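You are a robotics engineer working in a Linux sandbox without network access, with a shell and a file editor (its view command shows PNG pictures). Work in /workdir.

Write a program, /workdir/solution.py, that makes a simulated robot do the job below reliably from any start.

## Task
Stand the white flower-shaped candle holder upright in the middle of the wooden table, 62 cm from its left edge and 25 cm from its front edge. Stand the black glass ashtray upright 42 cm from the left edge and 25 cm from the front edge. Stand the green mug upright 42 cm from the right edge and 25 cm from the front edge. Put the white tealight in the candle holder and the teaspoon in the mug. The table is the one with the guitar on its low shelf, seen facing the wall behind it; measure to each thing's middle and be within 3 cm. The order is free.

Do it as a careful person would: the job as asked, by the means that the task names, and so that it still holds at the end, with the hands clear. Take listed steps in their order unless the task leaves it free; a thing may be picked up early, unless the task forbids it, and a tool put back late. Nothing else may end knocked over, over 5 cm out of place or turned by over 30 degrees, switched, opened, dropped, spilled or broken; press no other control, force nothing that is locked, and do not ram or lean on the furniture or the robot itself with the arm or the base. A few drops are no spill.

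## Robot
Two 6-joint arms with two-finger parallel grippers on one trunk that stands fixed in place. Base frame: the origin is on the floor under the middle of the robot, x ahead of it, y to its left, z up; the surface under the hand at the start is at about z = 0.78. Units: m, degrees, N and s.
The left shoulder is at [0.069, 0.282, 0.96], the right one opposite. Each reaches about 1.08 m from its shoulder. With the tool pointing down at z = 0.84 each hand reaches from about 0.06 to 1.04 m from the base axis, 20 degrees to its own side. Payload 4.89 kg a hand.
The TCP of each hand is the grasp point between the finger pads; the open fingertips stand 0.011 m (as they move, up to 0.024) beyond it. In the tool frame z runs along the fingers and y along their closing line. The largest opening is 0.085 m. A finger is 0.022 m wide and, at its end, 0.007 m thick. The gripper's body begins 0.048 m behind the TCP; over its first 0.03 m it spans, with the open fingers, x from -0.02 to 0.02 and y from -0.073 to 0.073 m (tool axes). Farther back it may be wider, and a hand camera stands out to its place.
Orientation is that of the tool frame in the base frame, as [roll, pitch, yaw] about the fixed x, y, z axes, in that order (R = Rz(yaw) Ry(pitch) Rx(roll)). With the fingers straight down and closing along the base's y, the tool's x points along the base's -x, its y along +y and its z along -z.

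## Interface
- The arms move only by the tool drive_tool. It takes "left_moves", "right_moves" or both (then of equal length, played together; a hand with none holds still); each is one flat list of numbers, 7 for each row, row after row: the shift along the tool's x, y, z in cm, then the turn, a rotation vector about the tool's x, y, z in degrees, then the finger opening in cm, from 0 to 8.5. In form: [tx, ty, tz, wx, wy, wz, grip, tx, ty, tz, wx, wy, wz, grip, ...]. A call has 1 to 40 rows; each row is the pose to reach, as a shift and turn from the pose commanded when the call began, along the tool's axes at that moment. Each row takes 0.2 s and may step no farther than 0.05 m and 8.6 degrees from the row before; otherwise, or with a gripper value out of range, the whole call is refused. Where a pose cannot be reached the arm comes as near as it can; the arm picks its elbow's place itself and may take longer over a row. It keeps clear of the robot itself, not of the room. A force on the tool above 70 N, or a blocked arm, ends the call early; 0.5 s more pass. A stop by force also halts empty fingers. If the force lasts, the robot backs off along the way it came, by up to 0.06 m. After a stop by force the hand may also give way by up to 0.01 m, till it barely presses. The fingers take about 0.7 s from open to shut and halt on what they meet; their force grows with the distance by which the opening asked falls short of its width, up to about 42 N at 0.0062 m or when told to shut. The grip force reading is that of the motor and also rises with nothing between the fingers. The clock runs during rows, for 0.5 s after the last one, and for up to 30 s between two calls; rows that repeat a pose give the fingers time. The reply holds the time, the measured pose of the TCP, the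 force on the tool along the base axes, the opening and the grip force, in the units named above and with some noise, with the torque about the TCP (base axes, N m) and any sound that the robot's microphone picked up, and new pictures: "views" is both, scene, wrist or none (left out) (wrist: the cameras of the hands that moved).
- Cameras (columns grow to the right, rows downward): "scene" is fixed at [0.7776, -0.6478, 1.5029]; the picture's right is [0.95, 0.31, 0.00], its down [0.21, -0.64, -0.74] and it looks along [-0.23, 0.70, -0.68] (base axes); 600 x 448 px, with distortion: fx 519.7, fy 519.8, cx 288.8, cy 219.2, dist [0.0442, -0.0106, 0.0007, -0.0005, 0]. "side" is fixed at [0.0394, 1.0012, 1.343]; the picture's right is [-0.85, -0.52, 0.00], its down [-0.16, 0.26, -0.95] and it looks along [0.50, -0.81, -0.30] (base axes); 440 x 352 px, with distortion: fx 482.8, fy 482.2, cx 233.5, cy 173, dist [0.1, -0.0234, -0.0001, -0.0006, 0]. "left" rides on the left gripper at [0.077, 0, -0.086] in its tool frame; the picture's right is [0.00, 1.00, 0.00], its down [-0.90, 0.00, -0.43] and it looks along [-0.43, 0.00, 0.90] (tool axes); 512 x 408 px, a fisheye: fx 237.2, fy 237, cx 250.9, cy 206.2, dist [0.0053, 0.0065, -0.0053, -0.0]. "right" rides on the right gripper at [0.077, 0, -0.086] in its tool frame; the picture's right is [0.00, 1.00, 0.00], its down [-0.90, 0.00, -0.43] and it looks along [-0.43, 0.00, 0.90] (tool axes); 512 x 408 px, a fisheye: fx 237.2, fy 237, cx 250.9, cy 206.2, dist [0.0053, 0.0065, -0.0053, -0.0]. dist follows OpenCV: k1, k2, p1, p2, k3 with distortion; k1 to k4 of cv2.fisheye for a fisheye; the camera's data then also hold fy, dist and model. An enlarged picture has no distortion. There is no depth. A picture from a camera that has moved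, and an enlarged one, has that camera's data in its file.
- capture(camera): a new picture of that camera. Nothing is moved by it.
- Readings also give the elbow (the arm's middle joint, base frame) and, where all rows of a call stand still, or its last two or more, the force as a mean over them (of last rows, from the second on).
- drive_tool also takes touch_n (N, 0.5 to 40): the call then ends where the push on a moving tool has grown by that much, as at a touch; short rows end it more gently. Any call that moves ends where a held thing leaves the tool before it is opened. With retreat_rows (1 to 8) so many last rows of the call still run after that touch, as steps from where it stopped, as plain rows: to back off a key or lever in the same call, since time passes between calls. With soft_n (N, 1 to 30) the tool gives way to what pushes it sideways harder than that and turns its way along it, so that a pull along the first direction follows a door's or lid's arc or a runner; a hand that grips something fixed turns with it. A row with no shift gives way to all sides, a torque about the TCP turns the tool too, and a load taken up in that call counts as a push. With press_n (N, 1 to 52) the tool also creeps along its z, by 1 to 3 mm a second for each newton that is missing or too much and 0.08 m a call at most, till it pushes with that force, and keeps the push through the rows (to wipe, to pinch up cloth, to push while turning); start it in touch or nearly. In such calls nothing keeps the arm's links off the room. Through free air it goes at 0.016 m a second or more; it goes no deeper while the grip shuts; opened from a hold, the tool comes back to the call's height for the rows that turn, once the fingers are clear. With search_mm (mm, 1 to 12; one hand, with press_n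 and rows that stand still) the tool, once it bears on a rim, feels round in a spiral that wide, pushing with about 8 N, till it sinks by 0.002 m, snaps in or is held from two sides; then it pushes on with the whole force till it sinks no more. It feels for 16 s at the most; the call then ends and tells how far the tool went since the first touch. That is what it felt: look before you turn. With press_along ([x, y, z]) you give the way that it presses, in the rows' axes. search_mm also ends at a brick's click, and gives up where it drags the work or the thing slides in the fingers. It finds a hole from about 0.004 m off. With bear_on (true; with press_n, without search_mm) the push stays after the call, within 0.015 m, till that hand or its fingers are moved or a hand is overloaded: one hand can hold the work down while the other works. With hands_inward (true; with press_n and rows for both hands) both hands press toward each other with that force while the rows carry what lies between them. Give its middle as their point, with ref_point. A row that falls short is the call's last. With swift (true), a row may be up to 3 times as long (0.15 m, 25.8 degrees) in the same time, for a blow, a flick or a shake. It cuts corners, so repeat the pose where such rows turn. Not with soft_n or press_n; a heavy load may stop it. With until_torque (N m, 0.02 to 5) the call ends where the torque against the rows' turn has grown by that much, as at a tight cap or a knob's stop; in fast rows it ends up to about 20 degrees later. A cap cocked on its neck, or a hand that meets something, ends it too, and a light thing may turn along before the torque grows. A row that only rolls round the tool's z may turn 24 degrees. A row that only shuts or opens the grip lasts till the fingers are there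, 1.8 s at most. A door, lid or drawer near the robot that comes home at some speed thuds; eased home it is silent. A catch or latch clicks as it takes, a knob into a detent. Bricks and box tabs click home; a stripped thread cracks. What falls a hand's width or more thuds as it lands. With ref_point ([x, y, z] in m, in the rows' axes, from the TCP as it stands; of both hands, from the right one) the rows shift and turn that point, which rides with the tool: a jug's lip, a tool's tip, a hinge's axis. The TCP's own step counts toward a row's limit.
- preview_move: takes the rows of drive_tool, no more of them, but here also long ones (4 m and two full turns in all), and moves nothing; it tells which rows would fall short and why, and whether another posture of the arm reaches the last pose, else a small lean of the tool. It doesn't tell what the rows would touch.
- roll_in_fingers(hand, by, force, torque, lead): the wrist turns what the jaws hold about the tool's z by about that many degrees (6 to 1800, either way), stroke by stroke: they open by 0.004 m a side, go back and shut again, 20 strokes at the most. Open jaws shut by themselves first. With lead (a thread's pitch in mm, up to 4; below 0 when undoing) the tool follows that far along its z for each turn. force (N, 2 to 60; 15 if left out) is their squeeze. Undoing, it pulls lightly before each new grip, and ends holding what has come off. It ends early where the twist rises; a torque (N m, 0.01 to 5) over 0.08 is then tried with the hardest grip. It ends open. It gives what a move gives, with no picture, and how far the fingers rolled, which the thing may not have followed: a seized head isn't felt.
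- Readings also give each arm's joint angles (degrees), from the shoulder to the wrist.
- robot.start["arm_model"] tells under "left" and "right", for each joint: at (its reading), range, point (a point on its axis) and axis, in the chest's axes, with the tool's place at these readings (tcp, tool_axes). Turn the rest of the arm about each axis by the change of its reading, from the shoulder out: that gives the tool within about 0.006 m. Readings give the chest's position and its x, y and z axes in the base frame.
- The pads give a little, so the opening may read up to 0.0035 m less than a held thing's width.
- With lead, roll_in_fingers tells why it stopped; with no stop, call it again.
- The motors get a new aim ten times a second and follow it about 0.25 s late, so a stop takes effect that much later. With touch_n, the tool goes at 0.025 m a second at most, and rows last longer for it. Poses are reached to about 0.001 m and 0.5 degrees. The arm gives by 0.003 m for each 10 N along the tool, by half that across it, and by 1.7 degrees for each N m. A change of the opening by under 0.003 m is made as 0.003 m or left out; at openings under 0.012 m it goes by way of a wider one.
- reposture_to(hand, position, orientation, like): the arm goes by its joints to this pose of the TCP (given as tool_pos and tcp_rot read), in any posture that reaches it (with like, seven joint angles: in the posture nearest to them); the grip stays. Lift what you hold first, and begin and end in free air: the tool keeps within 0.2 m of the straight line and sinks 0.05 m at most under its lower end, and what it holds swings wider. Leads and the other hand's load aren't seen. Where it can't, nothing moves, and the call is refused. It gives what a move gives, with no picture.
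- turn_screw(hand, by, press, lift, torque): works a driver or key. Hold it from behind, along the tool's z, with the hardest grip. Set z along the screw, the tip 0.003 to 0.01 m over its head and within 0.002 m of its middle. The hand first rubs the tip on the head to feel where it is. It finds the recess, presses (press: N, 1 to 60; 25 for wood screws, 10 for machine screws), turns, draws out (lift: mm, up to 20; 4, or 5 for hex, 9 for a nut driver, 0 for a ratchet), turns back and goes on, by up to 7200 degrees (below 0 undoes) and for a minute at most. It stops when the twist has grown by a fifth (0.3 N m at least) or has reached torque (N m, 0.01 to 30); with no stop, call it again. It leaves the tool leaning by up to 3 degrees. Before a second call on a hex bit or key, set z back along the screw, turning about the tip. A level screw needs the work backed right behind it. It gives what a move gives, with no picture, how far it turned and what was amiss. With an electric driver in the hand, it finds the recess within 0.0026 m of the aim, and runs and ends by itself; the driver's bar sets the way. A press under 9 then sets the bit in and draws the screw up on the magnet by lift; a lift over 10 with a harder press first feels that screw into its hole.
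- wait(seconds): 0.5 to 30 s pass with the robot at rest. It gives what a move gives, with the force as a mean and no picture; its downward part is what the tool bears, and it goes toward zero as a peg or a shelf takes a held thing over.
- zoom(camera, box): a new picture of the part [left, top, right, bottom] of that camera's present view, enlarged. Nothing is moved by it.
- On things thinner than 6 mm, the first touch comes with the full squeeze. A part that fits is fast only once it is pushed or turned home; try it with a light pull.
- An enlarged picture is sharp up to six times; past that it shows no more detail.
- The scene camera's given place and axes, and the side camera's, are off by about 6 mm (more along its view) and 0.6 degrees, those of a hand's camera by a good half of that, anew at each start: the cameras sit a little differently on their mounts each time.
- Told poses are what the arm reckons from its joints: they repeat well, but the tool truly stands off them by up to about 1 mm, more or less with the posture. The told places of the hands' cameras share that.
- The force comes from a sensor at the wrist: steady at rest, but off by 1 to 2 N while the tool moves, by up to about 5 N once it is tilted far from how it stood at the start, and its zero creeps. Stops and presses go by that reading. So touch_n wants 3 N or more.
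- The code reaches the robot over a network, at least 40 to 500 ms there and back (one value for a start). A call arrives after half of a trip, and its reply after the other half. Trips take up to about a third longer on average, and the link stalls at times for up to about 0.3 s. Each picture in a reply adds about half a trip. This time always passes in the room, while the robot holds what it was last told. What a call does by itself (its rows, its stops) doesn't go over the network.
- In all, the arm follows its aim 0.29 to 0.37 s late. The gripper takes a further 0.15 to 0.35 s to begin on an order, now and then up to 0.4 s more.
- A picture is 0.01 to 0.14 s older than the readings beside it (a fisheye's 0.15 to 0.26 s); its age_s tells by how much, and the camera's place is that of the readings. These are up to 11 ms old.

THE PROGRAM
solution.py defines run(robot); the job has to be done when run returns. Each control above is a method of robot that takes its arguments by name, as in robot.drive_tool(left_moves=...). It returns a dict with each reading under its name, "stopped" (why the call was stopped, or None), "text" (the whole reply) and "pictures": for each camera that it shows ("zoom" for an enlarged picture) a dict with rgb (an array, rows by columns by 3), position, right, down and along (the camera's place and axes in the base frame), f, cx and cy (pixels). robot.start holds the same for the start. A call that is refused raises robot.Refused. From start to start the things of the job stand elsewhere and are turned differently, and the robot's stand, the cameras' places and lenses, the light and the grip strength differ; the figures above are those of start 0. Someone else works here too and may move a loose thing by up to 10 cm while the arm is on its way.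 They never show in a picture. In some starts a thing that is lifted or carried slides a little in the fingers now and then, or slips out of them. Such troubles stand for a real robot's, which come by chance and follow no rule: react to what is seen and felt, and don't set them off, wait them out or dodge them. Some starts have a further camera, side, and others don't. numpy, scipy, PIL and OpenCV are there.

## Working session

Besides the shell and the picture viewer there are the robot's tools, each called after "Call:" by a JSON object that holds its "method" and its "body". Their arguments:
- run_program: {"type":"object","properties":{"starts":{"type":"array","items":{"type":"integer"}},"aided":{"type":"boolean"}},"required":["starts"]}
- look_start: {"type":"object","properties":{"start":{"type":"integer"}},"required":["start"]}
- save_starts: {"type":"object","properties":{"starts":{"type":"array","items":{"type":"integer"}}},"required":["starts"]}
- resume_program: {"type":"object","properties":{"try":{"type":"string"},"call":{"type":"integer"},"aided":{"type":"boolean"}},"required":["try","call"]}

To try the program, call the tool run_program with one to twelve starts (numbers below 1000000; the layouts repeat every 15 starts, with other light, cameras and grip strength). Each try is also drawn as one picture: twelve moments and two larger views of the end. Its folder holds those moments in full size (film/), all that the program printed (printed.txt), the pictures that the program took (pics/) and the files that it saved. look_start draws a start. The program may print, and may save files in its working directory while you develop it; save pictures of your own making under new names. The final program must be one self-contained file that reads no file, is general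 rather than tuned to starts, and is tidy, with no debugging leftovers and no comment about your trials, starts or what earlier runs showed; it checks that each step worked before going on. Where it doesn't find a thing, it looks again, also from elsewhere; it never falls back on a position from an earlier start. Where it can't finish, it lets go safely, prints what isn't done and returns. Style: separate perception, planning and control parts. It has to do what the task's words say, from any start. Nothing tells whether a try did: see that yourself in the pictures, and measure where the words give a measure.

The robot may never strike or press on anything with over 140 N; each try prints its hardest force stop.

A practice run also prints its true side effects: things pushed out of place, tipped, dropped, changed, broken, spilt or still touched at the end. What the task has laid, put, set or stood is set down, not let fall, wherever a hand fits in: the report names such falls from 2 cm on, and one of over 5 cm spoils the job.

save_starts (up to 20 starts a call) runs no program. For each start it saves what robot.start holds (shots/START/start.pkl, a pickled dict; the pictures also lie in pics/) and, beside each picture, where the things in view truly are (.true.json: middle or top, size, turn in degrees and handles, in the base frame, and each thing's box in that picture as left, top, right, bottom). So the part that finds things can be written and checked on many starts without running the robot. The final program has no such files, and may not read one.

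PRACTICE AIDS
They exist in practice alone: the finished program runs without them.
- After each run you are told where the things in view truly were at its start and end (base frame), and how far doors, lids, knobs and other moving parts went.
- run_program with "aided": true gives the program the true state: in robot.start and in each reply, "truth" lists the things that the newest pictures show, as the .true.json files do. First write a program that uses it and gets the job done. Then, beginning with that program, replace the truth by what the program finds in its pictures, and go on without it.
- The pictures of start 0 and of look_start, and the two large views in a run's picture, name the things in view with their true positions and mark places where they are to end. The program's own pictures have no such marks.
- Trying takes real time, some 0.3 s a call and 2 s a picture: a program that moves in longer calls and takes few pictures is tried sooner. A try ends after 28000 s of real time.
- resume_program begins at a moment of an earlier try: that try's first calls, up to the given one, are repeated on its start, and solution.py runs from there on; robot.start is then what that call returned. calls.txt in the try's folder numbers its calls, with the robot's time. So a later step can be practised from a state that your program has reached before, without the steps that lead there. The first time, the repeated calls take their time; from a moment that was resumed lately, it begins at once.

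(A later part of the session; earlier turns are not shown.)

```bash
cd /workdir; cut -c1-200 runs/007_start0/printed.txt | grep -v ^survey
```

```text
  between ashtray left t=22.5 in hand [0, -43, 20] [] tilt 0 relyaw -152 gap 0.0365 F [0.2, -0.3, 0.7]
  load ashtray left t=26.8 in hand [-1, -43, 20] [] tilt 0 relyaw -151 gap 0.0132 F [0.5, -0.3, -4.3]
  end ashtray left t=30.9 in hand [-1, -43, 20] [] tilt 0 relyaw -151 gap 0.0132 F [0.6, -0.3, -3.8]
set at -1.1102230246251565e-16 0.0
  load ashtray left t=38.5 in hand [-1, -44, 20] [] tilt 0 relyaw -151 gap 0.0132 F [0.8, -0.6, -2.9]
  between mug right t=63.2 in hand [0, -56, 40] [[0, -110, 32]] tilt 0 relyaw -90 gap 0.0359 F [-0.1, -0.6, 0.7]
  load mug right t=68.0 in hand [0, -54, 41] [[-1, -108, 35]] tilt 2 relyaw -89 gap 0.0065 F [-0.4, -0.9, -2.6]
  end mug right t=71.3 in hand [0, -54, 41] [[-1, -108, 34]] tilt 1 relyaw -90 gap 0.0065 F [-0.9, -0.1, -2.7]
set at 0.0017000000000000348 0.0
  load mug right t=78.5 in hand [-1, -54, 41] [[-1, -108, 34]] tilt 1 relyaw -89 gap 0.0065 F [0.5, -0.2, -2.2]
touch -0.0017333333333333645
  between teaspoon right t=111.5 in hand [38, -1, 18] [[18, 0, 18]] tilt 0 relyaw -180 gap 0.0275 F [0.1, -0.7, 0.2]
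  load teaspoon right t=116.5 in hand [38, 0, 18] [[18, 0, 18]] tilt 3 relyaw -180 gap 0.0089 F [0.6, -0.7, -0.5]
  end teaspoon right t=128.9 in hand [37, -1, 18] [[18, 0, 18]] tilt 3 relyaw 180 gap 0.0089 F [-0.2, 0.2, 0.2]
  load teaspoon right t=134.3 in hand [37, 0, 18] [[18, 0, 19]] tilt 72 relyaw -179 gap 0.0084 F [-1.6, 3.7, -0.3]
dip at -0.002036323995200484
  load teaspoon right t=145.7 in hand [36, 0, 18] [[17, 0, 18]] tilt 69 relyaw -179 gap 0.0084 F [-1.8, 3.5, -0.1]
  between candle holder left t=175.8 in hand [2, 0, 7] [] tilt 0 relyaw 49 gap 0.0853 F [-0.2, -0.5, -1.1]
  load candle holder left t=180.5 in hand [2, -1, 8] [] tilt 0 relyaw 49 gap 0.0737 F [-0.1, -0.7, -3.6]
  end candle holder left t=187.6 in hand [2, 0, 8] [] tilt 0 relyaw 49 gap 0.0737 F [-0.6, -0.2, -3.3]
set at 0.0008999999999999009 0.0
  load candle holder left t=195.1 in hand [1, -1, 8] [] tilt 0 relyaw 49 gap 0.0737 F [0.0, -0.4, -1.1]
touch -0.006800000000000028
  between tealight right t=228.7 in hand [-1, -1, 18] [] tilt 0 relyaw 160 gap 0.0605 F [-0.2, -0.3, -0.7]
  load tealight right t=234.7 in hand [0, 0, 17] [] tilt 0 relyaw 160 gap 0.0375 F [-0.1, -0.1, 0.0]
  end tealight right t=237.2 in hand [0, -1, 17] [] tilt 0 relyaw 160 gap 0.0375 F [-0.3, -0.1, 0.2]
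set at -0.0006000000000000449 0.0
  load tealight right t=244.9 in hand [-1, 0, 18] [] tilt 0 relyaw 160 gap 0.0375 F [-0.2, -0.7, 0.7]
The table is laid.
```

```bash
cd /workdir && ls && ls src dev runs && wc -l src/* dev/* && cat src/a_head.py
```

```text
dev
mont.py
pics
runs
shots
showlog.py
solution.py
src
start0
summ.py
v
dev:
e1.py
e2.py
e3.py
e4.py
e5.py
lib0.py
lib1.py
stub.py
t1.py
t2.py
t3.py
tplan.py

runs:
002_start0
003_start0
004_start0
005_start0
006_start0
007_start0

src:
a_head.py
c_plan.py
d_ctl.py
  137 src/a_head.py
  611 src/c_plan.py
  232 src/d_ctl.py
   26 dev/e1.py
   22 dev/e2.py
   12 dev/e3.py
   21 dev/e4.py
   27 dev/e5.py
   66 dev/lib0.py
   12 dev/lib1.py
   69 dev/stub.py
   20 dev/t1.py
   18 dev/t2.py
   24 dev/t3.py
   32 dev/tplan.py
 1329 total
"""Lay out the guitar table: candle holder, ashtray and mug on their marks,
the tealight in the holder and the teaspoon in the mug.

The program works in rounds: look over the table with both hand cameras, choose
one move, carry it out, and look again, until the pictures show the job done.

Units are metres, degrees and newtons, in the robot's base frame.  A hand pose
is the vector [x, y, z, yaw, lean_x, lean_y]: the hand points straight down,
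is turned by yaw about the vertical, and is then tipped so that its fingers
point toward (lean_x, lean_y) by as many degrees as that vector is long.
"""
from dataclasses import dataclass, field, replace

import cv2
import numpy as np
from scipy import ndimage
from scipy.spatial.transform import Rotation

# ============================================================================
# The job and its things
# ============================================================================

HOLDER, ASHTRAY, MUG = "candle holder", "ashtray", "mug"
TEALIGHT, SPOON = "tealight", "teaspoon"
SIDES = ("left", "right")

# Where each vessel belongs: (side edge, distance from it, distance from the front edge).
MARKS = {HOLDER: ("left", 0.62, 0.25), ASHTRAY: ("left", 0.42, 0.25), MUG: ("right", 0.42, 0.25)}
VESSEL_OF = {TEALIGHT: HOLDER, SPOON: MUG}
ORDER = (HOLDER, ASHTRAY, MUG, TEALIGHT, SPOON)
GOOD_ENOUGH = 0.014         # a vessel this near its mark is left alone
TOLERANCE = 0.03            # what the job allows

TABLE_Z = 0.78
RADIUS = {HOLDER: 0.050, ASHTRAY: 0.050, MUG: 0.039, TEALIGHT: 0.019, SPOON: 0.070}
HEIGHT = {HOLDER: 0.050, ASHTRAY: 0.045, MUG: 0.095, TEALIGHT: 0.015, SPOON: 0.014}
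MUG_HANDLE_REACH = 0.077    # from the mug's axis to the end of its handle
MUG_FLOOR = 0.007
SPOON_GRIP = 0.038          # from the spoon's middle back to where it is taken

UP = np.array([0.0, 0.0, 1.0])


class Setback(Exception):
    """A step did not go as planned; the table has to be looked at anew."""


def unit(angle):
    """Horizontal unit vector(s) at an angle."""
    angle = np.radians(angle)
    return np.stack([np.cos(angle), np.sin(angle)], axis=-1)


def bearing(vector):
    vector = np.asarray(vector)
    return np.degrees(np.arctan2(vector[..., 1], vector[..., 0]))


def wrap(angle):
    return (angle + 180.0) % 360.0 - 180.0


def length(vector):
    return np.linalg.norm(vector, axis=-1)


def turned(points, angle):
    """Plane points turned about the origin."""
    points, (cos, sin) = np.asarray(points), np.moveaxis(unit(angle), -1, 0)
    return np.stack([cos * points[..., 0] - sin * points[..., 1],
                     sin * points[..., 0] + cos * points[..., 1]], axis=-1)


def at_height(points, z):
    points = np.asarray(points, float)
    return np.concatenate([points, np.broadcast_to(z, points.shape[:-1])[..., None]], axis=-1)


@dataclass
class Thing:
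    name: str
    xy: np.ndarray
    heading: float = 0.0    # the way the mug's handle or the spoon's bowl points
    inside: bool = False    # it lies in its vessel

    @property
    def middle(self):
        """For the mug: halfway between its axis and the middle of its outline with the handle."""
        beyond = (MUG_HANDLE_REACH - RADIUS[MUG]) / 4 if self.name == MUG else 0.0
        return self.xy + beyond * unit(self.heading)


@dataclass
class Table:
    """The table top.  Its own axes run away from the front edge and to the left."""
    yaw: float
    front: float
    back: float
    right: float
    left: float

    def to_base(self, points):
        return turned(points, self.yaw)

    def to_own(self, points):
        return turned(points, -self.yaw)

    def margin(self, points):
        """How far inside the edges the points lie."""
        depth, across = np.moveaxis(self.to_own(points), -1, 0)
        return np.minimum(np.minimum(depth - self.front, self.back - depth),
                          np.minimum(across - self.right, self.left - across))

    def mark(self, name):
        edge, sideways, depth = MARKS[name]
        across = self.left - sideways if edge == "left" else self.right + sideways
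        return self.to_base([self.front + depth, across])

    def grid(self, spacing, margin):
        depth = np.arange(self.front + margin, self.back - margin, spacing)
        across = np.arange(self.right + margin, self.left - margin, spacing)
        return self.to_base(np.stack(np.meshgrid(depth, across), axis=-1).reshape(-1, 2))


@dataclass
class World:
    table: Table
    things: dict = field(default_factory=dict)
    clutter: np.ndarray = field(default_factory=lambda: np.zeros((0, 4)))   # x, y, top, radius

    def without(self, *names):
        """The world as it would be with these things gone; the holder takes its tealight along."""
        if HOLDER in names and TEALIGHT in self.things and self.things[TEALIGHT].inside:
            names += (TEALIGHT,)
        return replace(self, things={name: thing for name, thing in self.things.items() if name not in names})
```

```bash
cd /workdir && cat src/c_plan.py
```

```text
# ============================================================================
# Planning
# ============================================================================

CARRY_HEIGHT = 0.025        # between a carried thing and the table
HOVER_HEIGHT = 0.14         # of the grasp point over the table, for a close look
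TRAVEL_HEIGHT = 0.22
LEAST_GAP = 0.006           # between the robot and anything it is not to touch
EASY_GAP = 0.03
FULL_OPENING = 0.085
POINTING_DOWN = np.diag([-1.0, 1.0, -1.0])


def lean_rotation(lean):
    lean = np.asarray(lean, float)
    axis = np.stack([lean[..., 1], -lean[..., 0], np.zeros(lean.shape[:-1])], axis=-1)
    matrix = Rotation.from_rotvec(axis.reshape(-1, 3), degrees=True).as_matrix()
    return matrix.reshape(*lean.shape[:-1], 3, 3)


def tool_axes(poses):
    """Rotation matrices of hand poses."""
    poses = np.asarray(poses, float)
    yaw = Rotation.from_euler("z", poses[..., 3].reshape(-1, 1), degrees=True).as_matrix()
    return lean_rotation(poses[..., 4:]) @ yaw.reshape(*poses.shape[:-1], 3, 3) @ POINTING_DOWN


def shifted(poses, offset):
    return np.asarray(poses, float) + np.concatenate([offset, np.zeros_like(offset)], axis=-1)


def raised_to(pose, height):
    """The pose lifted to at least a height over the table."""
    return shifted(pose, UP * max(0.0, TABLE_Z + height - pose[2]))


def placed(grip, foot, turn=0.0):
    """Hand pose(s) for a grip on a thing that stands at foot, turned about its axis."""
    grip, foot, turn = np.asarray(grip, float), np.asarray(foot, float), np.asarray(turn, float)
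    position = foot + at_height(turned(grip[..., :2], turn), grip[..., 2])
    yaw = np.broadcast_to(grip[..., 3] + turn, position.shape[:-1])
    lean = np.broadcast_to(turned(grip[..., 4:], turn), (*position.shape[:-1], 2))
    return np.concatenate([position, yaw[..., None], lean], axis=-1)


def in_steps(poses, step=0.02, turn=5.0):
    """The straight path through the poses, without the first, in even steps."""
    path = []
    for start, end in zip(poses[:-1], poses[1:]):
        change = np.asarray(end) - start
        angle = abs(change[3]) + length(change[4:])
        count = max(1, int(np.ceil(max(length(change[:3]) / step, angle / turn) - 1e-6)))
        path.extend(start + change * (i / count) for i in range(1, count + 1))


def fingertip_reach(opening):
    """How far the fingertips stand beyond the grasp point."""
    return np.interp(opening, [0.0, 0.03, 0.05, 0.07, 0.085], [0.024, 0.023, 0.021, 0.0165, 0.011])


def hand_balls(opening):
    """Balls (x, y, z, radius in the tool frame) that cover the hand."""
    half = opening / 2
    finger = [(half + 0.003, fingertip_reach(opening) - 0.011, 0.011), (half + 0.006, -0.010, 0.013),
              (0.6 * half + 0.025, -0.040, 0.020), (0.045, -0.070, 0.023)]
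    balls = [(0.0, sign * y, z, radius) for y, z, radius in finger for sign in (-1, 1)]
    balls += [(0.0, 0.0, -0.075, 0.030), (0.081, 0.0, -0.098, 0.024), (-0.045, 0.0, -0.100, 0.024)]
    balls += [(0.0, 0.0, z, 0.043) for z in (-0.115, -0.16, -0.20, -0.245, -0.29)]
    return np.array(balls)


class Arm:
    """Where one arm can put its hand, and where its links are then."""

    LEAST_BEND, MOST_BEND = 16.0, 152.0     # of the elbow
    LEAST_WRIST_ANGLE = 25.0                # between the tool and the elbow's axis
    MOST_ROLL = 166.0
    LINK_RADIUS = 0.045

    def __init__(self, side, start):
        model = start["arm_model"][side]
        points, axes = np.array(model["point"]), np.array(model["axis"])

        def apart(a, b, axis):
            return length(np.cross(a - b, axis))

        self.side = side
        self.shoulder = start["chest position"] + np.array(start["chest axes"]).T @ points[0]
        self.upper = apart(points[3], points[1], axes[1])
        self.fore = apart(points[4], points[3], axes[1])
        self.offset = (points[5] - points[0]) @ axes[1]
        self.wrist = apart(points[6], points[5], axes[6])
        self.tool = apart(np.array(model["tcp"]), points[5], axes[5])
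        self.rest = np.array([self.shoulder[0] + 0.36, 0.95 * self.shoulder[1], TABLE_Z + 0.38, 0, 0, 0])

    def span(self, bend):
        cos = np.cos(np.radians(bend))
        return np.sqrt(self.upper ** 2 + self.fore ** 2 + 2 * self.upper * self.fore * cos)

    def posture(self, poses):
        """The joints' places and the critical angles for hand poses."""
        poses = np.asarray(poses, float)
        along = tool_axes(poses)[..., 2]
        centre = poses[..., :3] - self.tool * along
        outward = centre[..., :2] - self.shoulder[:2]
        pan = bearing(outward) - np.degrees(np.arcsin(np.clip(self.offset / length(outward), -1, 1)))
        radial, elbow_axis = at_height(unit(pan), 0.0), at_height(unit(pan + 90), 0.0)
        wrist_axis = np.cross(along, elbow_axis)
        wrist_sine = length(wrist_axis)
        wrist_axis = wrist_axis / wrist_sine[..., None]
        knuckle = centre - self.wrist * wrist_axis
        forearm_end = knuckle - self.offset * elbow_axis
        upright_axis = np.einsum("...ji,...j->...i", lean_rotation(poses[..., 4:]), wrist_axis)
        roll = poses[..., 3] - pan - wrap(bearing(upright_axis) - pan)
        return dict(centre=centre, knuckle=knuckle, forearm_end=forearm_end, radial=radial,
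                    elbow_axis=elbow_axis, wrist_axis=wrist_axis, wrist_sine=wrist_sine, roll=roll,
                    span=length(forearm_end - self.shoulder))

    def spare_reach(self, poses):
        """How much farther the arm could stretch; negative where a pose is out of its range."""
        posture = self.posture(poses)
        in_range = ((posture["span"] > self.span(self.MOST_BEND))
                    & (posture["wrist_sine"] > np.sin(np.radians(self.LEAST_WRIST_ANGLE)))
                    & (np.abs(posture["roll"]) < self.MOST_ROLL))
        return np.where(in_range, self.span(self.LEAST_BEND) - posture["span"], -1.0)

    def unwound(self, poses):
        """The same poses with the yaw counted as the wrist's last joint does."""
        poses = np.array(poses, float)
        roll = self.posture(poses)["roll"]
        poses[..., 3] += wrap(roll) - roll
        return poses

    def pose_of(self, position, axes):
        along = axes[:, 2]
        lean = along[:2] / np.sinc(np.arccos(np.clip(-along[2], -1, 1)) / np.pi) * 180 / np.pi
        upright = lean_rotation(lean).T @ axes @ POINTING_DOWN
        return self.unwound([*position, bearing(upright[:2, 0]), *lean])

    def drawn_in(self, poses):
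        """The poses, each moved toward the shoulder until the arm reaches it."""
        poses = np.array(poses, float)
        for _ in range(4):
            posture = self.posture(poses)
            excess = np.maximum(posture["span"] - self.span(self.LEAST_BEND) + 0.001, 0.0)
            poses[..., :3] -= 1.05 * excess[..., None] * posture["radial"]
        return poses

    def body(self, poses, opening):
        """Upright posts (x, y, underside, radius) that cover the hand and the forearm."""
        poses, posture = np.asarray(poses, float), self.posture(poses)
        end, knuckle, span = posture["forearm_end"], posture["knuckle"], posture["span"][..., None]
        line = (end - self.shoulder) / span
        near = (span ** 2 + self.upper ** 2 - self.fore ** 2) / (2 * span)
        elbow = (self.shoulder + near * line + np.sqrt(np.maximum(self.upper ** 2 - near ** 2, 0))
                 * np.cross(line, posture["elbow_axis"]))
        links = [knuckle + share * posture["wrist_axis"] * self.wrist for share in (-0.6, 0.0, 0.5)]
        links += [knuckle + share * (end - knuckle) for share in (0.5, 1.0, 1.3)]
        links += [end + share * (elbow - end) for share in (0.15, 0.3, 0.45, 0.6)]
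        balls = hand_balls(opening)
        hand = poses[..., None, :3] + np.einsum("...ij,kj->...ki", tool_axes(poses), balls[:, :3])
        centres = np.concatenate([hand, np.stack(links, axis=-2)], axis=-2)
        radii = np.concatenate([balls[:, 3], np.full(len(links), self.LINK_RADIUS)])
        return at_height(centres - radii[:, None] * UP, radii)


def posts_of(thing):
    """Upright posts (x, y, top, radius) that cover a thing."""
    top, way = TABLE_Z + HEIGHT[thing.name], unit(thing.heading)
    if thing.name == SPOON and thing.inside:
        return [(*(thing.xy - way * out), TABLE_Z + 0.13, 0.012) for out in (0.025, 0.045, 0.06)]
    if thing.name == SPOON:
        shape = [(-0.06, 0.01), (-0.04, 0.01), (-0.02, 0.01), (0.0, 0.01), (0.02, 0.01), (0.048, 0.022)]
        return [(*(thing.xy + way * out), top, radius) for out, radius in shape]
    if thing.inside:
        top += HEIGHT[VESSEL_OF[thing.name]]
    posts = [(*thing.xy, top, RADIUS[thing.name])]
    if thing.name == MUG:
        posts += [(*(thing.xy + way * out), top, 0.012) for out in (0.048, MUG_HANDLE_REACH - 0.012)]
    return posts


class Surroundings:
    """What a working arm has to keep off: things, clutter, table, walls and the resting hand."""

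    def __init__(self, world, resting_arm):
        self.table, self.clutter = world.table, world.clutter
        posts = [post for thing in world.things.values() for post in posts_of(thing)]
        self.posts = np.array(posts + [(*resting_arm.rest[:2], 2.0, 0.09)])

    @staticmethod
    def spacing(body, posts):
        """Sideways and upward room between each part of a body and each post."""
        body = body[..., None, :]
        sideways = np.hypot(body[..., 0] - posts[:, 0], body[..., 1] - posts[:, 1])
        return sideways - body[..., 3] - posts[:, 3], body[..., 2] - posts[:, 2]

    def gap_to(self, body, posts):
        return np.maximum(*self.spacing(body, posts)).min(axis=(-1, -2), initial=1.0)

    def wall_gap(self, body):
        """Walls stand behind the table and beyond its right end."""
        depth, across = np.moveaxis(self.table.to_own(body[..., :2]), -1, 0)
        room = np.minimum(self.table.back - depth, across - self.table.right)
        return (room - body[..., 3]).min(axis=-1)

    def gap(self, body):
        return np.minimum(self.gap_to(body, self.posts), self.wall_gap(body))

    def crowding(self, body):
        """A cost that grows as the body nears things or clutter, endless where it would touch."""
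        gap, clutter_gap = self.gap(body), self.gap_to(body, self.clutter)
        cost = np.maximum(1 - gap / EASY_GAP, 0) ** 2 * 3 + np.clip(1 - clutter_gap / 0.015, 0, 2) * 2
        return np.where(gap < LEAST_GAP, np.inf, cost)

    def lift_needed(self, body, room):
        """How far the body has to rise to pass over what is near it."""
        sideways, upward = self.spacing(body, np.vstack([self.posts, self.clutter]))
        return np.where(sideways < room, 0.018 - upward, 0.0).max(axis=(-1, -2), initial=0.0)


@dataclass
class Grips:
    """The ways to take one thing: hand poses counted from the middle of its underside."""
    poses: np.ndarray
    costs: np.ndarray
    opening: float          # of the fingers on the way in and out
    width: tuple            # the range of the opening when they hold it
    run_up: float           # length of the last straight stretch along the fingers


def wall_grips(thing, radius, depth, width):
    """One finger inside the vessel and one outside."""
    poses, costs = [], []
    for way in np.arange(0, 360, 15.0):
        if thing.name == MUG and abs(wrap(way - thing.heading)) < 55:
            continue
        for side in (-90, 90):
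            for slant in (0, -20, 20):
                lean = slant * unit(way + 90)
                position = at_height(radius * unit(way) - np.radians(lean) * 0.010,
                                     HEIGHT[thing.name] - depth)
                poses.append([*position, way + side, *lean])
                costs.append(abs(slant) / 10)
    return Grips(np.array(poses), np.array(costs), 0.036, width, 0.05)


def holder_grips():
    """The holder's rim is wider than the hand opens, so it is taken aslant by its narrower body."""
    poses = [[*(-0.006 * unit(way)), 0.027, way + 180, *(57 * unit(way))] for way in np.arange(0, 360, 7.5)]
    return Grips(np.array(poses), np.zeros(len(poses)), FULL_OPENING, (0.069, 0.081), 0.075)


def fingertip_pose(spot, yaw, lean, width, room):
    """The pose in which fingers shut on a width end over a spot, with some room under them."""
    axes = tool_axes([0, 0, 0, yaw, *lean])
    corner = 0.011 * abs(axes[2, 0]) + (width / 2 + 0.007) * abs(axes[2, 1])
    return [*(at_height(spot, room + corner) - axes[:, 2] * fingertip_reach(width)), yaw, *lean]


def tealight_grips():
    options = [(yaw, slant) for yaw in np.arange(0, 360, 15.0) for slant in (0, -12, 12, -24, 24)]
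    poses = [fingertip_pose([0, 0], yaw, slant * unit(yaw), 0.038, 0.003) for yaw, slant in options]
    costs = [abs(slant) / 8 for _, slant in options]
    return Grips(np.array(poses), np.array(costs), 0.060, (0.033, 0.042), 0.05)


def spoon_grips(thing):
    """Across the handle, with the bowl on the camera's side of the hand."""
    options = [(0, 0)] + [(slant, way) for slant in (10, 20) for way in range(0, 360, 30)]
    spot = -SPOON_GRIP * unit(thing.heading)
    poses = [fingertip_pose(spot, thing.heading + 180, slant * unit(way), 0.008, 0.0012)
             for slant, way in options]
    costs = [slant / 5 * (1 + abs(unit(way - thing.heading)[1])) for slant, way in options]
    return Grips(np.array(poses), np.array(costs), 0.028, (0.003, 0.013), 0.05)


def grips_for(thing):
    if thing.name == MUG:
        return wall_grips(thing, 0.037, 0.008, (0.002, 0.011))
    if thing.name == ASHTRAY:
        return wall_grips(thing, 0.043, 0.002, (0.008, 0.020))
    if thing.name == HOLDER:
        return holder_grips()
    return tealight_grips() if thing.name == TEALIGHT else spoon_grips(thing)


def backed_off(poses, distance):
    """The poses drawn back along the fingers."""
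    return shifted(poses, -distance * tool_axes(poses)[..., 2])


def hover_over(arm, poses, run_up):
    """Where the hand takes a close look before it goes in."""
    poses = backed_off(poses, run_up)
    poses[..., 2] = np.maximum(poses[..., 2] + 0.02, TABLE_Z + HOVER_HEIGHT)
    return arm.drawn_in(poses)


def access_cost(arm, poses, grips, around):
    """The cost of getting the hand to poses and away again; endless where it cannot."""
    near, hover = backed_off(poses, grips.run_up), hover_over(arm, poses, grips.run_up)
    stages = np.stack([poses, shifted(poses, UP * CARRY_HEIGHT), near, (near + hover) / 2, hover])
    spare = arm.spare_reach(stages)
    roll = np.abs(arm.posture(poses)["roll"])
    cost = around.crowding(arm.body(stages, grips.opening)).max(axis=0)
    cost = cost + np.maximum(1 - spare[:3].min(axis=0) / 0.04, 0) + (roll / 170) ** 6
    return np.where(spare.min(axis=0) < 0, np.inf, cost)


@dataclass
class Move:
    """Take a thing with one arm and bring it to a spot on the table or into its vessel."""
    thing: Thing
    arm: Arm
    grips: Grips
    grip: np.ndarray        # the chosen hand pose, counted from the thing
    target: np.ndarray
    turn: float             # by which the thing is turned on the way
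    into: str = None
    cost: float = 0.0
    path: np.ndarray = None     # of the hand, from over the pick to over the waiting spot

    @property
    def pick_pose(self):
        return placed(self.grip, at_height(self.thing.xy, TABLE_Z))

    @property
    def place_pose(self):
        return placed(self.grip, at_height(self.target, TABLE_Z + HEIGHT.get(self.into, 0.0)), self.turn)

    @property
    def yaw(self):
        """Of the hand at the end of the move."""
        return self.grip[3] + self.turn

    @property
    def waiting_spot(self):
        """Where the carry ends: over the target, or beside a vessel so that the camera sees it."""
        if self.into == HOLDER:
            return self.target + 0.05 * unit(self.yaw)
        if self.into == MUG:
            side = unit(self.yaw + 90)
            return self.target + 0.095 * side * (1 if (self.thing.xy - self.target) @ side > 0 else -1)
        return self.target

    def aim(self, world):
        """The point that the thing's middle is to come to."""
        return world.things[self.into].xy if self.into else self.outcome(world).things[self.thing.name].middle

    def outcome(self, world):
        thing = Thing(self.thing.name, self.target, self.thing.heading + self.turn, bool(self.into))
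        return replace(world, things={**world.things, thing.name: thing})


@dataclass
class SpoonHold:
    """Where the spoon's tip is in the tool frame, and the way from its handle to its tip."""
    tip: np.ndarray
    way: np.ndarray

    @classmethod
    def of(cls, move):
        axes, way = tool_axes(move.grip), at_height(unit(move.thing.heading), 0.0)
        tip = axes.T @ (way * RADIUS[SPOON] + UP * 0.009 - move.grip[:3]) * [1, 0, 1]
        way = axes.T @ way * [1, 0, 1]
        return cls(tip, way / length(way))

    def level(self, pose):
        """The tip's place and the spoon's steepness with the hand at a pose."""
        axes = tool_axes(pose)
        return pose[:3] + axes @ self.tip, np.degrees(np.arcsin(-(axes @ self.way)[2]))

    def pose(self, tip, yaw, steepness):
        """The hand pose that puts the tip at a point, the spoon pointing down at a steepness."""
        slant = steepness - np.degrees(np.arctan2(self.way[2], self.way[0]))
        pose = np.array([0, 0, 0, yaw, *(slant * unit(yaw))])
        return shifted(pose, tip - tool_axes(pose) @ self.tip)


def spoon_dip(hold, mug_xy, yaw):
    """Hand poses with the spoon over the mug, just inside it, and leaning on its floor."""
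    way, rim = unit(yaw), TABLE_Z + HEIGHT[MUG]
    return np.array([hold.pose(at_height(mug_xy, rim + 0.02), yaw, 72),
                     hold.pose(at_height(mug_xy - 0.004 * way, rim - 0.035), yaw, 72),
                     hold.pose(at_height(mug_xy - 0.017 * way, TABLE_Z + MUG_FLOOR), yaw, 70)])


def spoon_swing(hold, start, mug_xy, yaw):
    """Hand poses that turn the spoon bowl down while its tip goes straight to above the mug."""
    (tip, steepness), (end_tip, end_steepness) = hold.level(start), hold.level(spoon_dip(hold, mug_xy, yaw)[0])
    return np.array([hold.pose(tip + share * (end_tip - tip), yaw, steepness + share * (end_steepness - steepness))
                     for share in np.linspace(0, 1, 19)[1:]])


class Planner:
    MOVES_TRIED = 12

    def __init__(self, arms):
        self.arms = arms

    def other(self, arm):
        return self.arms["right" if arm.side == "left" else "left"]

    def surroundings(self, world, arm, *handled):
        return Surroundings(world.without(*handled), self.other(arm))

    # ---- what is still to do ------------------------------------------------

    @staticmethod
    def miss(world, name):
        return length(world.things[name].middle - world.table.mark(name))

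    def is_done(self, world, name, allowance=GOOD_ENOUGH):
        if name not in world.things:
            return False
        return world.things[name].inside if name in VESSEL_OF else self.miss(world, name) < allowance

    def ready(self, world):
        """The things that are not done and wait for no other."""
        return [name for name in ORDER if name in world.things and not self.is_done(world, name)
                and (name in MARKS or self.is_done(world, VESSEL_OF[name]))]

    def next_move(self, world):
        """The next move toward the goal, or None."""
        return self.best_order(world, {})[1] or self.helping_move(world)

    def best_order(self, world, known):
        """The cost of the cheapest order that gets the most things done, and its first move."""
        waiting = frozenset(name for name in ORDER if not self.is_done(world, name))
        if waiting not in known:
            best = (100.0 * len(waiting), None)
            for name in self.ready(world):
                move = self.final_move(world, name)
                if move:
                    cost = move.cost + self.best_order(move.outcome(world), known)[0]
                    best = (cost, move) if cost < best[0] - 0.1 else best
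            known[waiting] = best
        return known[waiting]

    def final_move(self, world, name):
        if name in VESSEL_OF:
            return self.best_move(world, name, world.things[VESSEL_OF[name]].xy, VESSEL_OF[name])
        return self.best_move(world, name, world.table.mark(name))

    def helping_move(self, world):
        """Set a thing aside that is in the way, or bring one to where it can be handled."""
        for name in self.ready(world):
            in_the_way = [other for other in reversed(ORDER)
                          if other in world.things and other not in (name, VESSEL_OF.get(name))
                          and not world.things[other].inside and self.final_move(world.without(other), name)]
            for other in [name] + in_the_way:
                move = self.parking_move(world, other, name)
                if move:
                    return move
        return None

    def parking_move(self, world, name, for_name):
        """Bring a thing to the nearest free spot with which for_name can be finished."""
        thing, table = world.things[name], world.table
        spots = table.grid(0.06, RADIUS[name] + 0.04)
        for vessel in [vessel for vessel in MARKS if vessel != name]:
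            spots = spots[length(spots - table.mark(vessel)) > RADIUS[name] + 0.075]
        for spot in spots[np.argsort(length(spots - thing.xy))][:60]:
            parked = replace(world, things={**world.things, name: replace(thing, xy=spot)})
            move = self.final_move(parked, for_name) and self.best_move(world, name, spot)
            if move and self.final_move(move.outcome(world), for_name):
                return move
        return None

    # ---- one move -------------------------------------------------------------

    def pick_options(self, world, thing, arm):
        """The ways in which an arm can take the thing where it stands."""
        grips, foot = grips_for(thing), at_height(thing.xy, TABLE_Z)
        poses = arm.unwound(placed(grips.poses, foot))
        around = self.surroundings(world, arm, thing.name)
        costs = access_cost(arm, poses, grips, around) + grips.costs
        return [Move(thing, arm, grips, shifted(pose, -foot), thing.xy, 0.0, cost=cost)
                for pose, cost in zip(poses, costs) if np.isfinite(cost)]

    def best_move(self, world, name, target, into=None):
        picks = [pick for arm in self.arms.values()
                 for pick in self.pick_options(world, world.things[name], arm)]
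        return self.completed(world, picks, target, into)

    def revised(self, world, move, hand_pose):
        """The same move for the world as now seen, with a grip that suits the hand's present pose."""
        picks = self.pick_options(world, world.things[move.thing.name], move.arm)
        for pick in picks:
            pick.cost += np.abs(pick.grip[3:] - hand_pose[3:]).sum() / 20
        return self.completed(world, picks, move.aim(world), move.into)

    def rerouted(self, world, move):
        """The rest of a move whose thing is held at its waiting spot, for the world as now seen."""
        held = replace(move.thing, xy=move.waiting_spot, heading=move.thing.heading + move.turn)
        pick = replace(move, thing=held, grip=placed(move.grip, np.zeros(3), move.turn), cost=0.0)
        return self.completed(world, [pick], move.aim(world), move.into)

    def completed(self, world, picks, target, into):
        """The cheapest whole move that begins with one of the picks, or None."""
        moves = []
        for pick in sorted(picks, key=lambda move: move.cost):
            if len(moves) >= self.MOVES_TRIED and pick.cost >= moves[self.MOVES_TRIED - 1].cost:
                break
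            moves += sorted(self.place_options(world, pick, target, into), key=lambda move: move.cost)[:4]
            moves.sort(key=lambda move: move.cost)
        best = None
        for move in moves[:self.MOVES_TRIED]:
            if best and move.cost > best.cost - 0.2:
                break
            path, strain = self.carry_path(world, move)
            if path is not None and (not best or move.cost + strain < best.cost):
                best = replace(move, path=path, cost=move.cost + strain)
        return best

    def place_options(self, world, pick, target, into):
        """The pick completed by each turn with which the thing can be put at the target."""
        thing, arm = pick.thing, pick.arm
        turns = np.arange(-300, 301, 15.0) if into == MUG else np.arange(-120, 121, 15.0)
        targets = np.tile(target, (len(turns), 1))
        if into == MUG:
            costs = np.array([self.dip_cost(world, pick, pick.grip[3] + turn) for turn in turns])
        else:
            around = self.surroundings(world, arm, thing.name, into)
            ends = [replace(thing, xy=target, heading=thing.heading + turn) for turn in turns]
            targets = np.array([2 * target - end.middle for end in ends])
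            feet = at_height(targets, TABLE_Z + (HEIGHT[into] if into else 0.0))
            costs = access_cost(arm, placed(pick.grip, feet, turns), pick.grips, around)
            if not into:
                costs = costs + around.crowding(self.load_posts(thing, feet, turns))
        costs = costs + pick.cost + np.abs(turns) / 150
        return [replace(pick, target=end, turn=turn, into=into, cost=cost)
                for end, turn, cost in zip(targets, turns, costs) if np.isfinite(cost)]

    def dip_cost(self, world, pick, yaw):
        arm = pick.arm
        poses = spoon_dip(SpoonHold.of(pick), world.things[MUG].xy, yaw)
        poses = np.vstack([poses, backed_off(poses[-1], 0.05)])
        if arm.spare_reach(poses).min() < 0:
            return np.inf
        body = arm.body(poses, pick.grips.opening)
        around = self.surroundings(world, arm, SPOON, MUG)
        handle = np.array(posts_of(world.things[MUG])[1:])
        if around.gap_to(body, handle).min() < LEAST_GAP:
            return np.inf
        return around.crowding(body).max() + 2 * (1 - arm.posture(poses[0])["wrist_sine"])

    @staticmethod
    def load_posts(thing, feet, turns):
        """Posts (x, y, underside, radius) that cover a thing with its foot at several places."""
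        posts = np.array(posts_of(replace(thing, xy=np.zeros(2))))
        xy = feet[:, None, :2] + turned(posts[None, :, :2], turns[:, None])
        return at_height(at_height(xy, feet[:, None, 2]), posts[:, 3])

    # ---- paths ----------------------------------------------------------------

    def carry_path(self, world, move):
        """Hand poses that take the thing low over the table and round obstacles, and their cost."""
        start, end = move.thing.xy, move.waiting_spot
        vias = np.vstack([(start + end) / 2, world.table.grid(0.055, 0.05)])
        detours = 3 * (length(vias - start) + length(vias - end) - length(end - start))
        around = self.surroundings(world, move.arm, move.thing.name)
        best_path, best_cost = None, np.inf
        for index in np.argsort(detours)[:80]:
            if detours[index] >= best_cost - 0.02:
                break
            path, strain = self.path_through([start, vias[index], end], move, around)
            if detours[index] + strain < best_cost:
                best_path, best_cost = path, detours[index] + strain
        return best_path, best_cost

    def path_through(self, corners, move, around):
        """The carry through corner points, and a cost for how high obstacles force it."""
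        legs = np.concatenate([[0.0], np.cumsum(length(np.diff(corners, axis=0)) + 1e-6)])
        count = int(np.ceil(max(legs[-1] / 0.012, abs(move.turn) / 3.5, 2)))
        done = np.linspace(0, legs[-1], count + 1)
        xy = np.stack([np.interp(done, legs, axis) for axis in np.transpose(corners)], axis=-1)
        height = np.full(count + 1, CARRY_HEIGHT)
        if move.into:
            height = np.maximum(height, HEIGHT[move.into] + 0.02 - np.maximum(legs[-1] - done - 0.05, 0))
        feet, turns = at_height(xy, TABLE_Z + height), move.turn * done / legs[-1]
        poses = placed(move.grip, feet, turns)
        body = np.concatenate([move.arm.body(poses, move.grips.width[1]),
                               self.load_posts(move.thing, feet, turns)], axis=-2)
        room = np.minimum(LEAST_GAP / 2 + np.minimum(done, legs[-1] - done) / 4, 0.02)
        needed = around.lift_needed(body, room[:, None, None])
        steps_away = np.abs(np.arange(count + 1)[:, None] - np.arange(count + 1))
        lift = (needed - 0.012 * np.maximum(steps_away - 1, 0)).max(axis=1)
        poses[:, 2] += lift
        if lift.max() > 0.12 or move.arm.spare_reach(poses).min() < 0 or around.wall_gap(body).min() < 0:
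            return None, np.inf
        return poses, 30 * lift.max() + 150 * lift.mean() * legs[-1]

    @staticmethod
    def travel_path(arm, start, end):
        """An empty hand's way from one pose to another, well above everything on the table."""
        corners = [start, raised_to(start, TRAVEL_HEIGHT), raised_to(end, TRAVEL_HEIGHT), end]
        corners = [corners[0]] + [b for a, b in zip(corners, corners[1:]) if length(b - a) > 1e-6]
        return arm.drawn_in(in_steps(corners, 0.04, 7.5)) if len(corners) > 1 else np.array([end])

    @staticmethod
    def lookout(table, arm, station=(0.09, 0.27)):
        """The pose from which an arm's camera looks over its half of the table."""
        depth, sideways = station
        across = (table.left + table.right) / 2 + (sideways if arm.side == "left" else -sideways)
        xy = table.to_base([table.front + depth, across])
        return arm.drawn_in([*xy, TABLE_Z + 0.40, table.yaw, *(12 * unit(table.yaw))])
```

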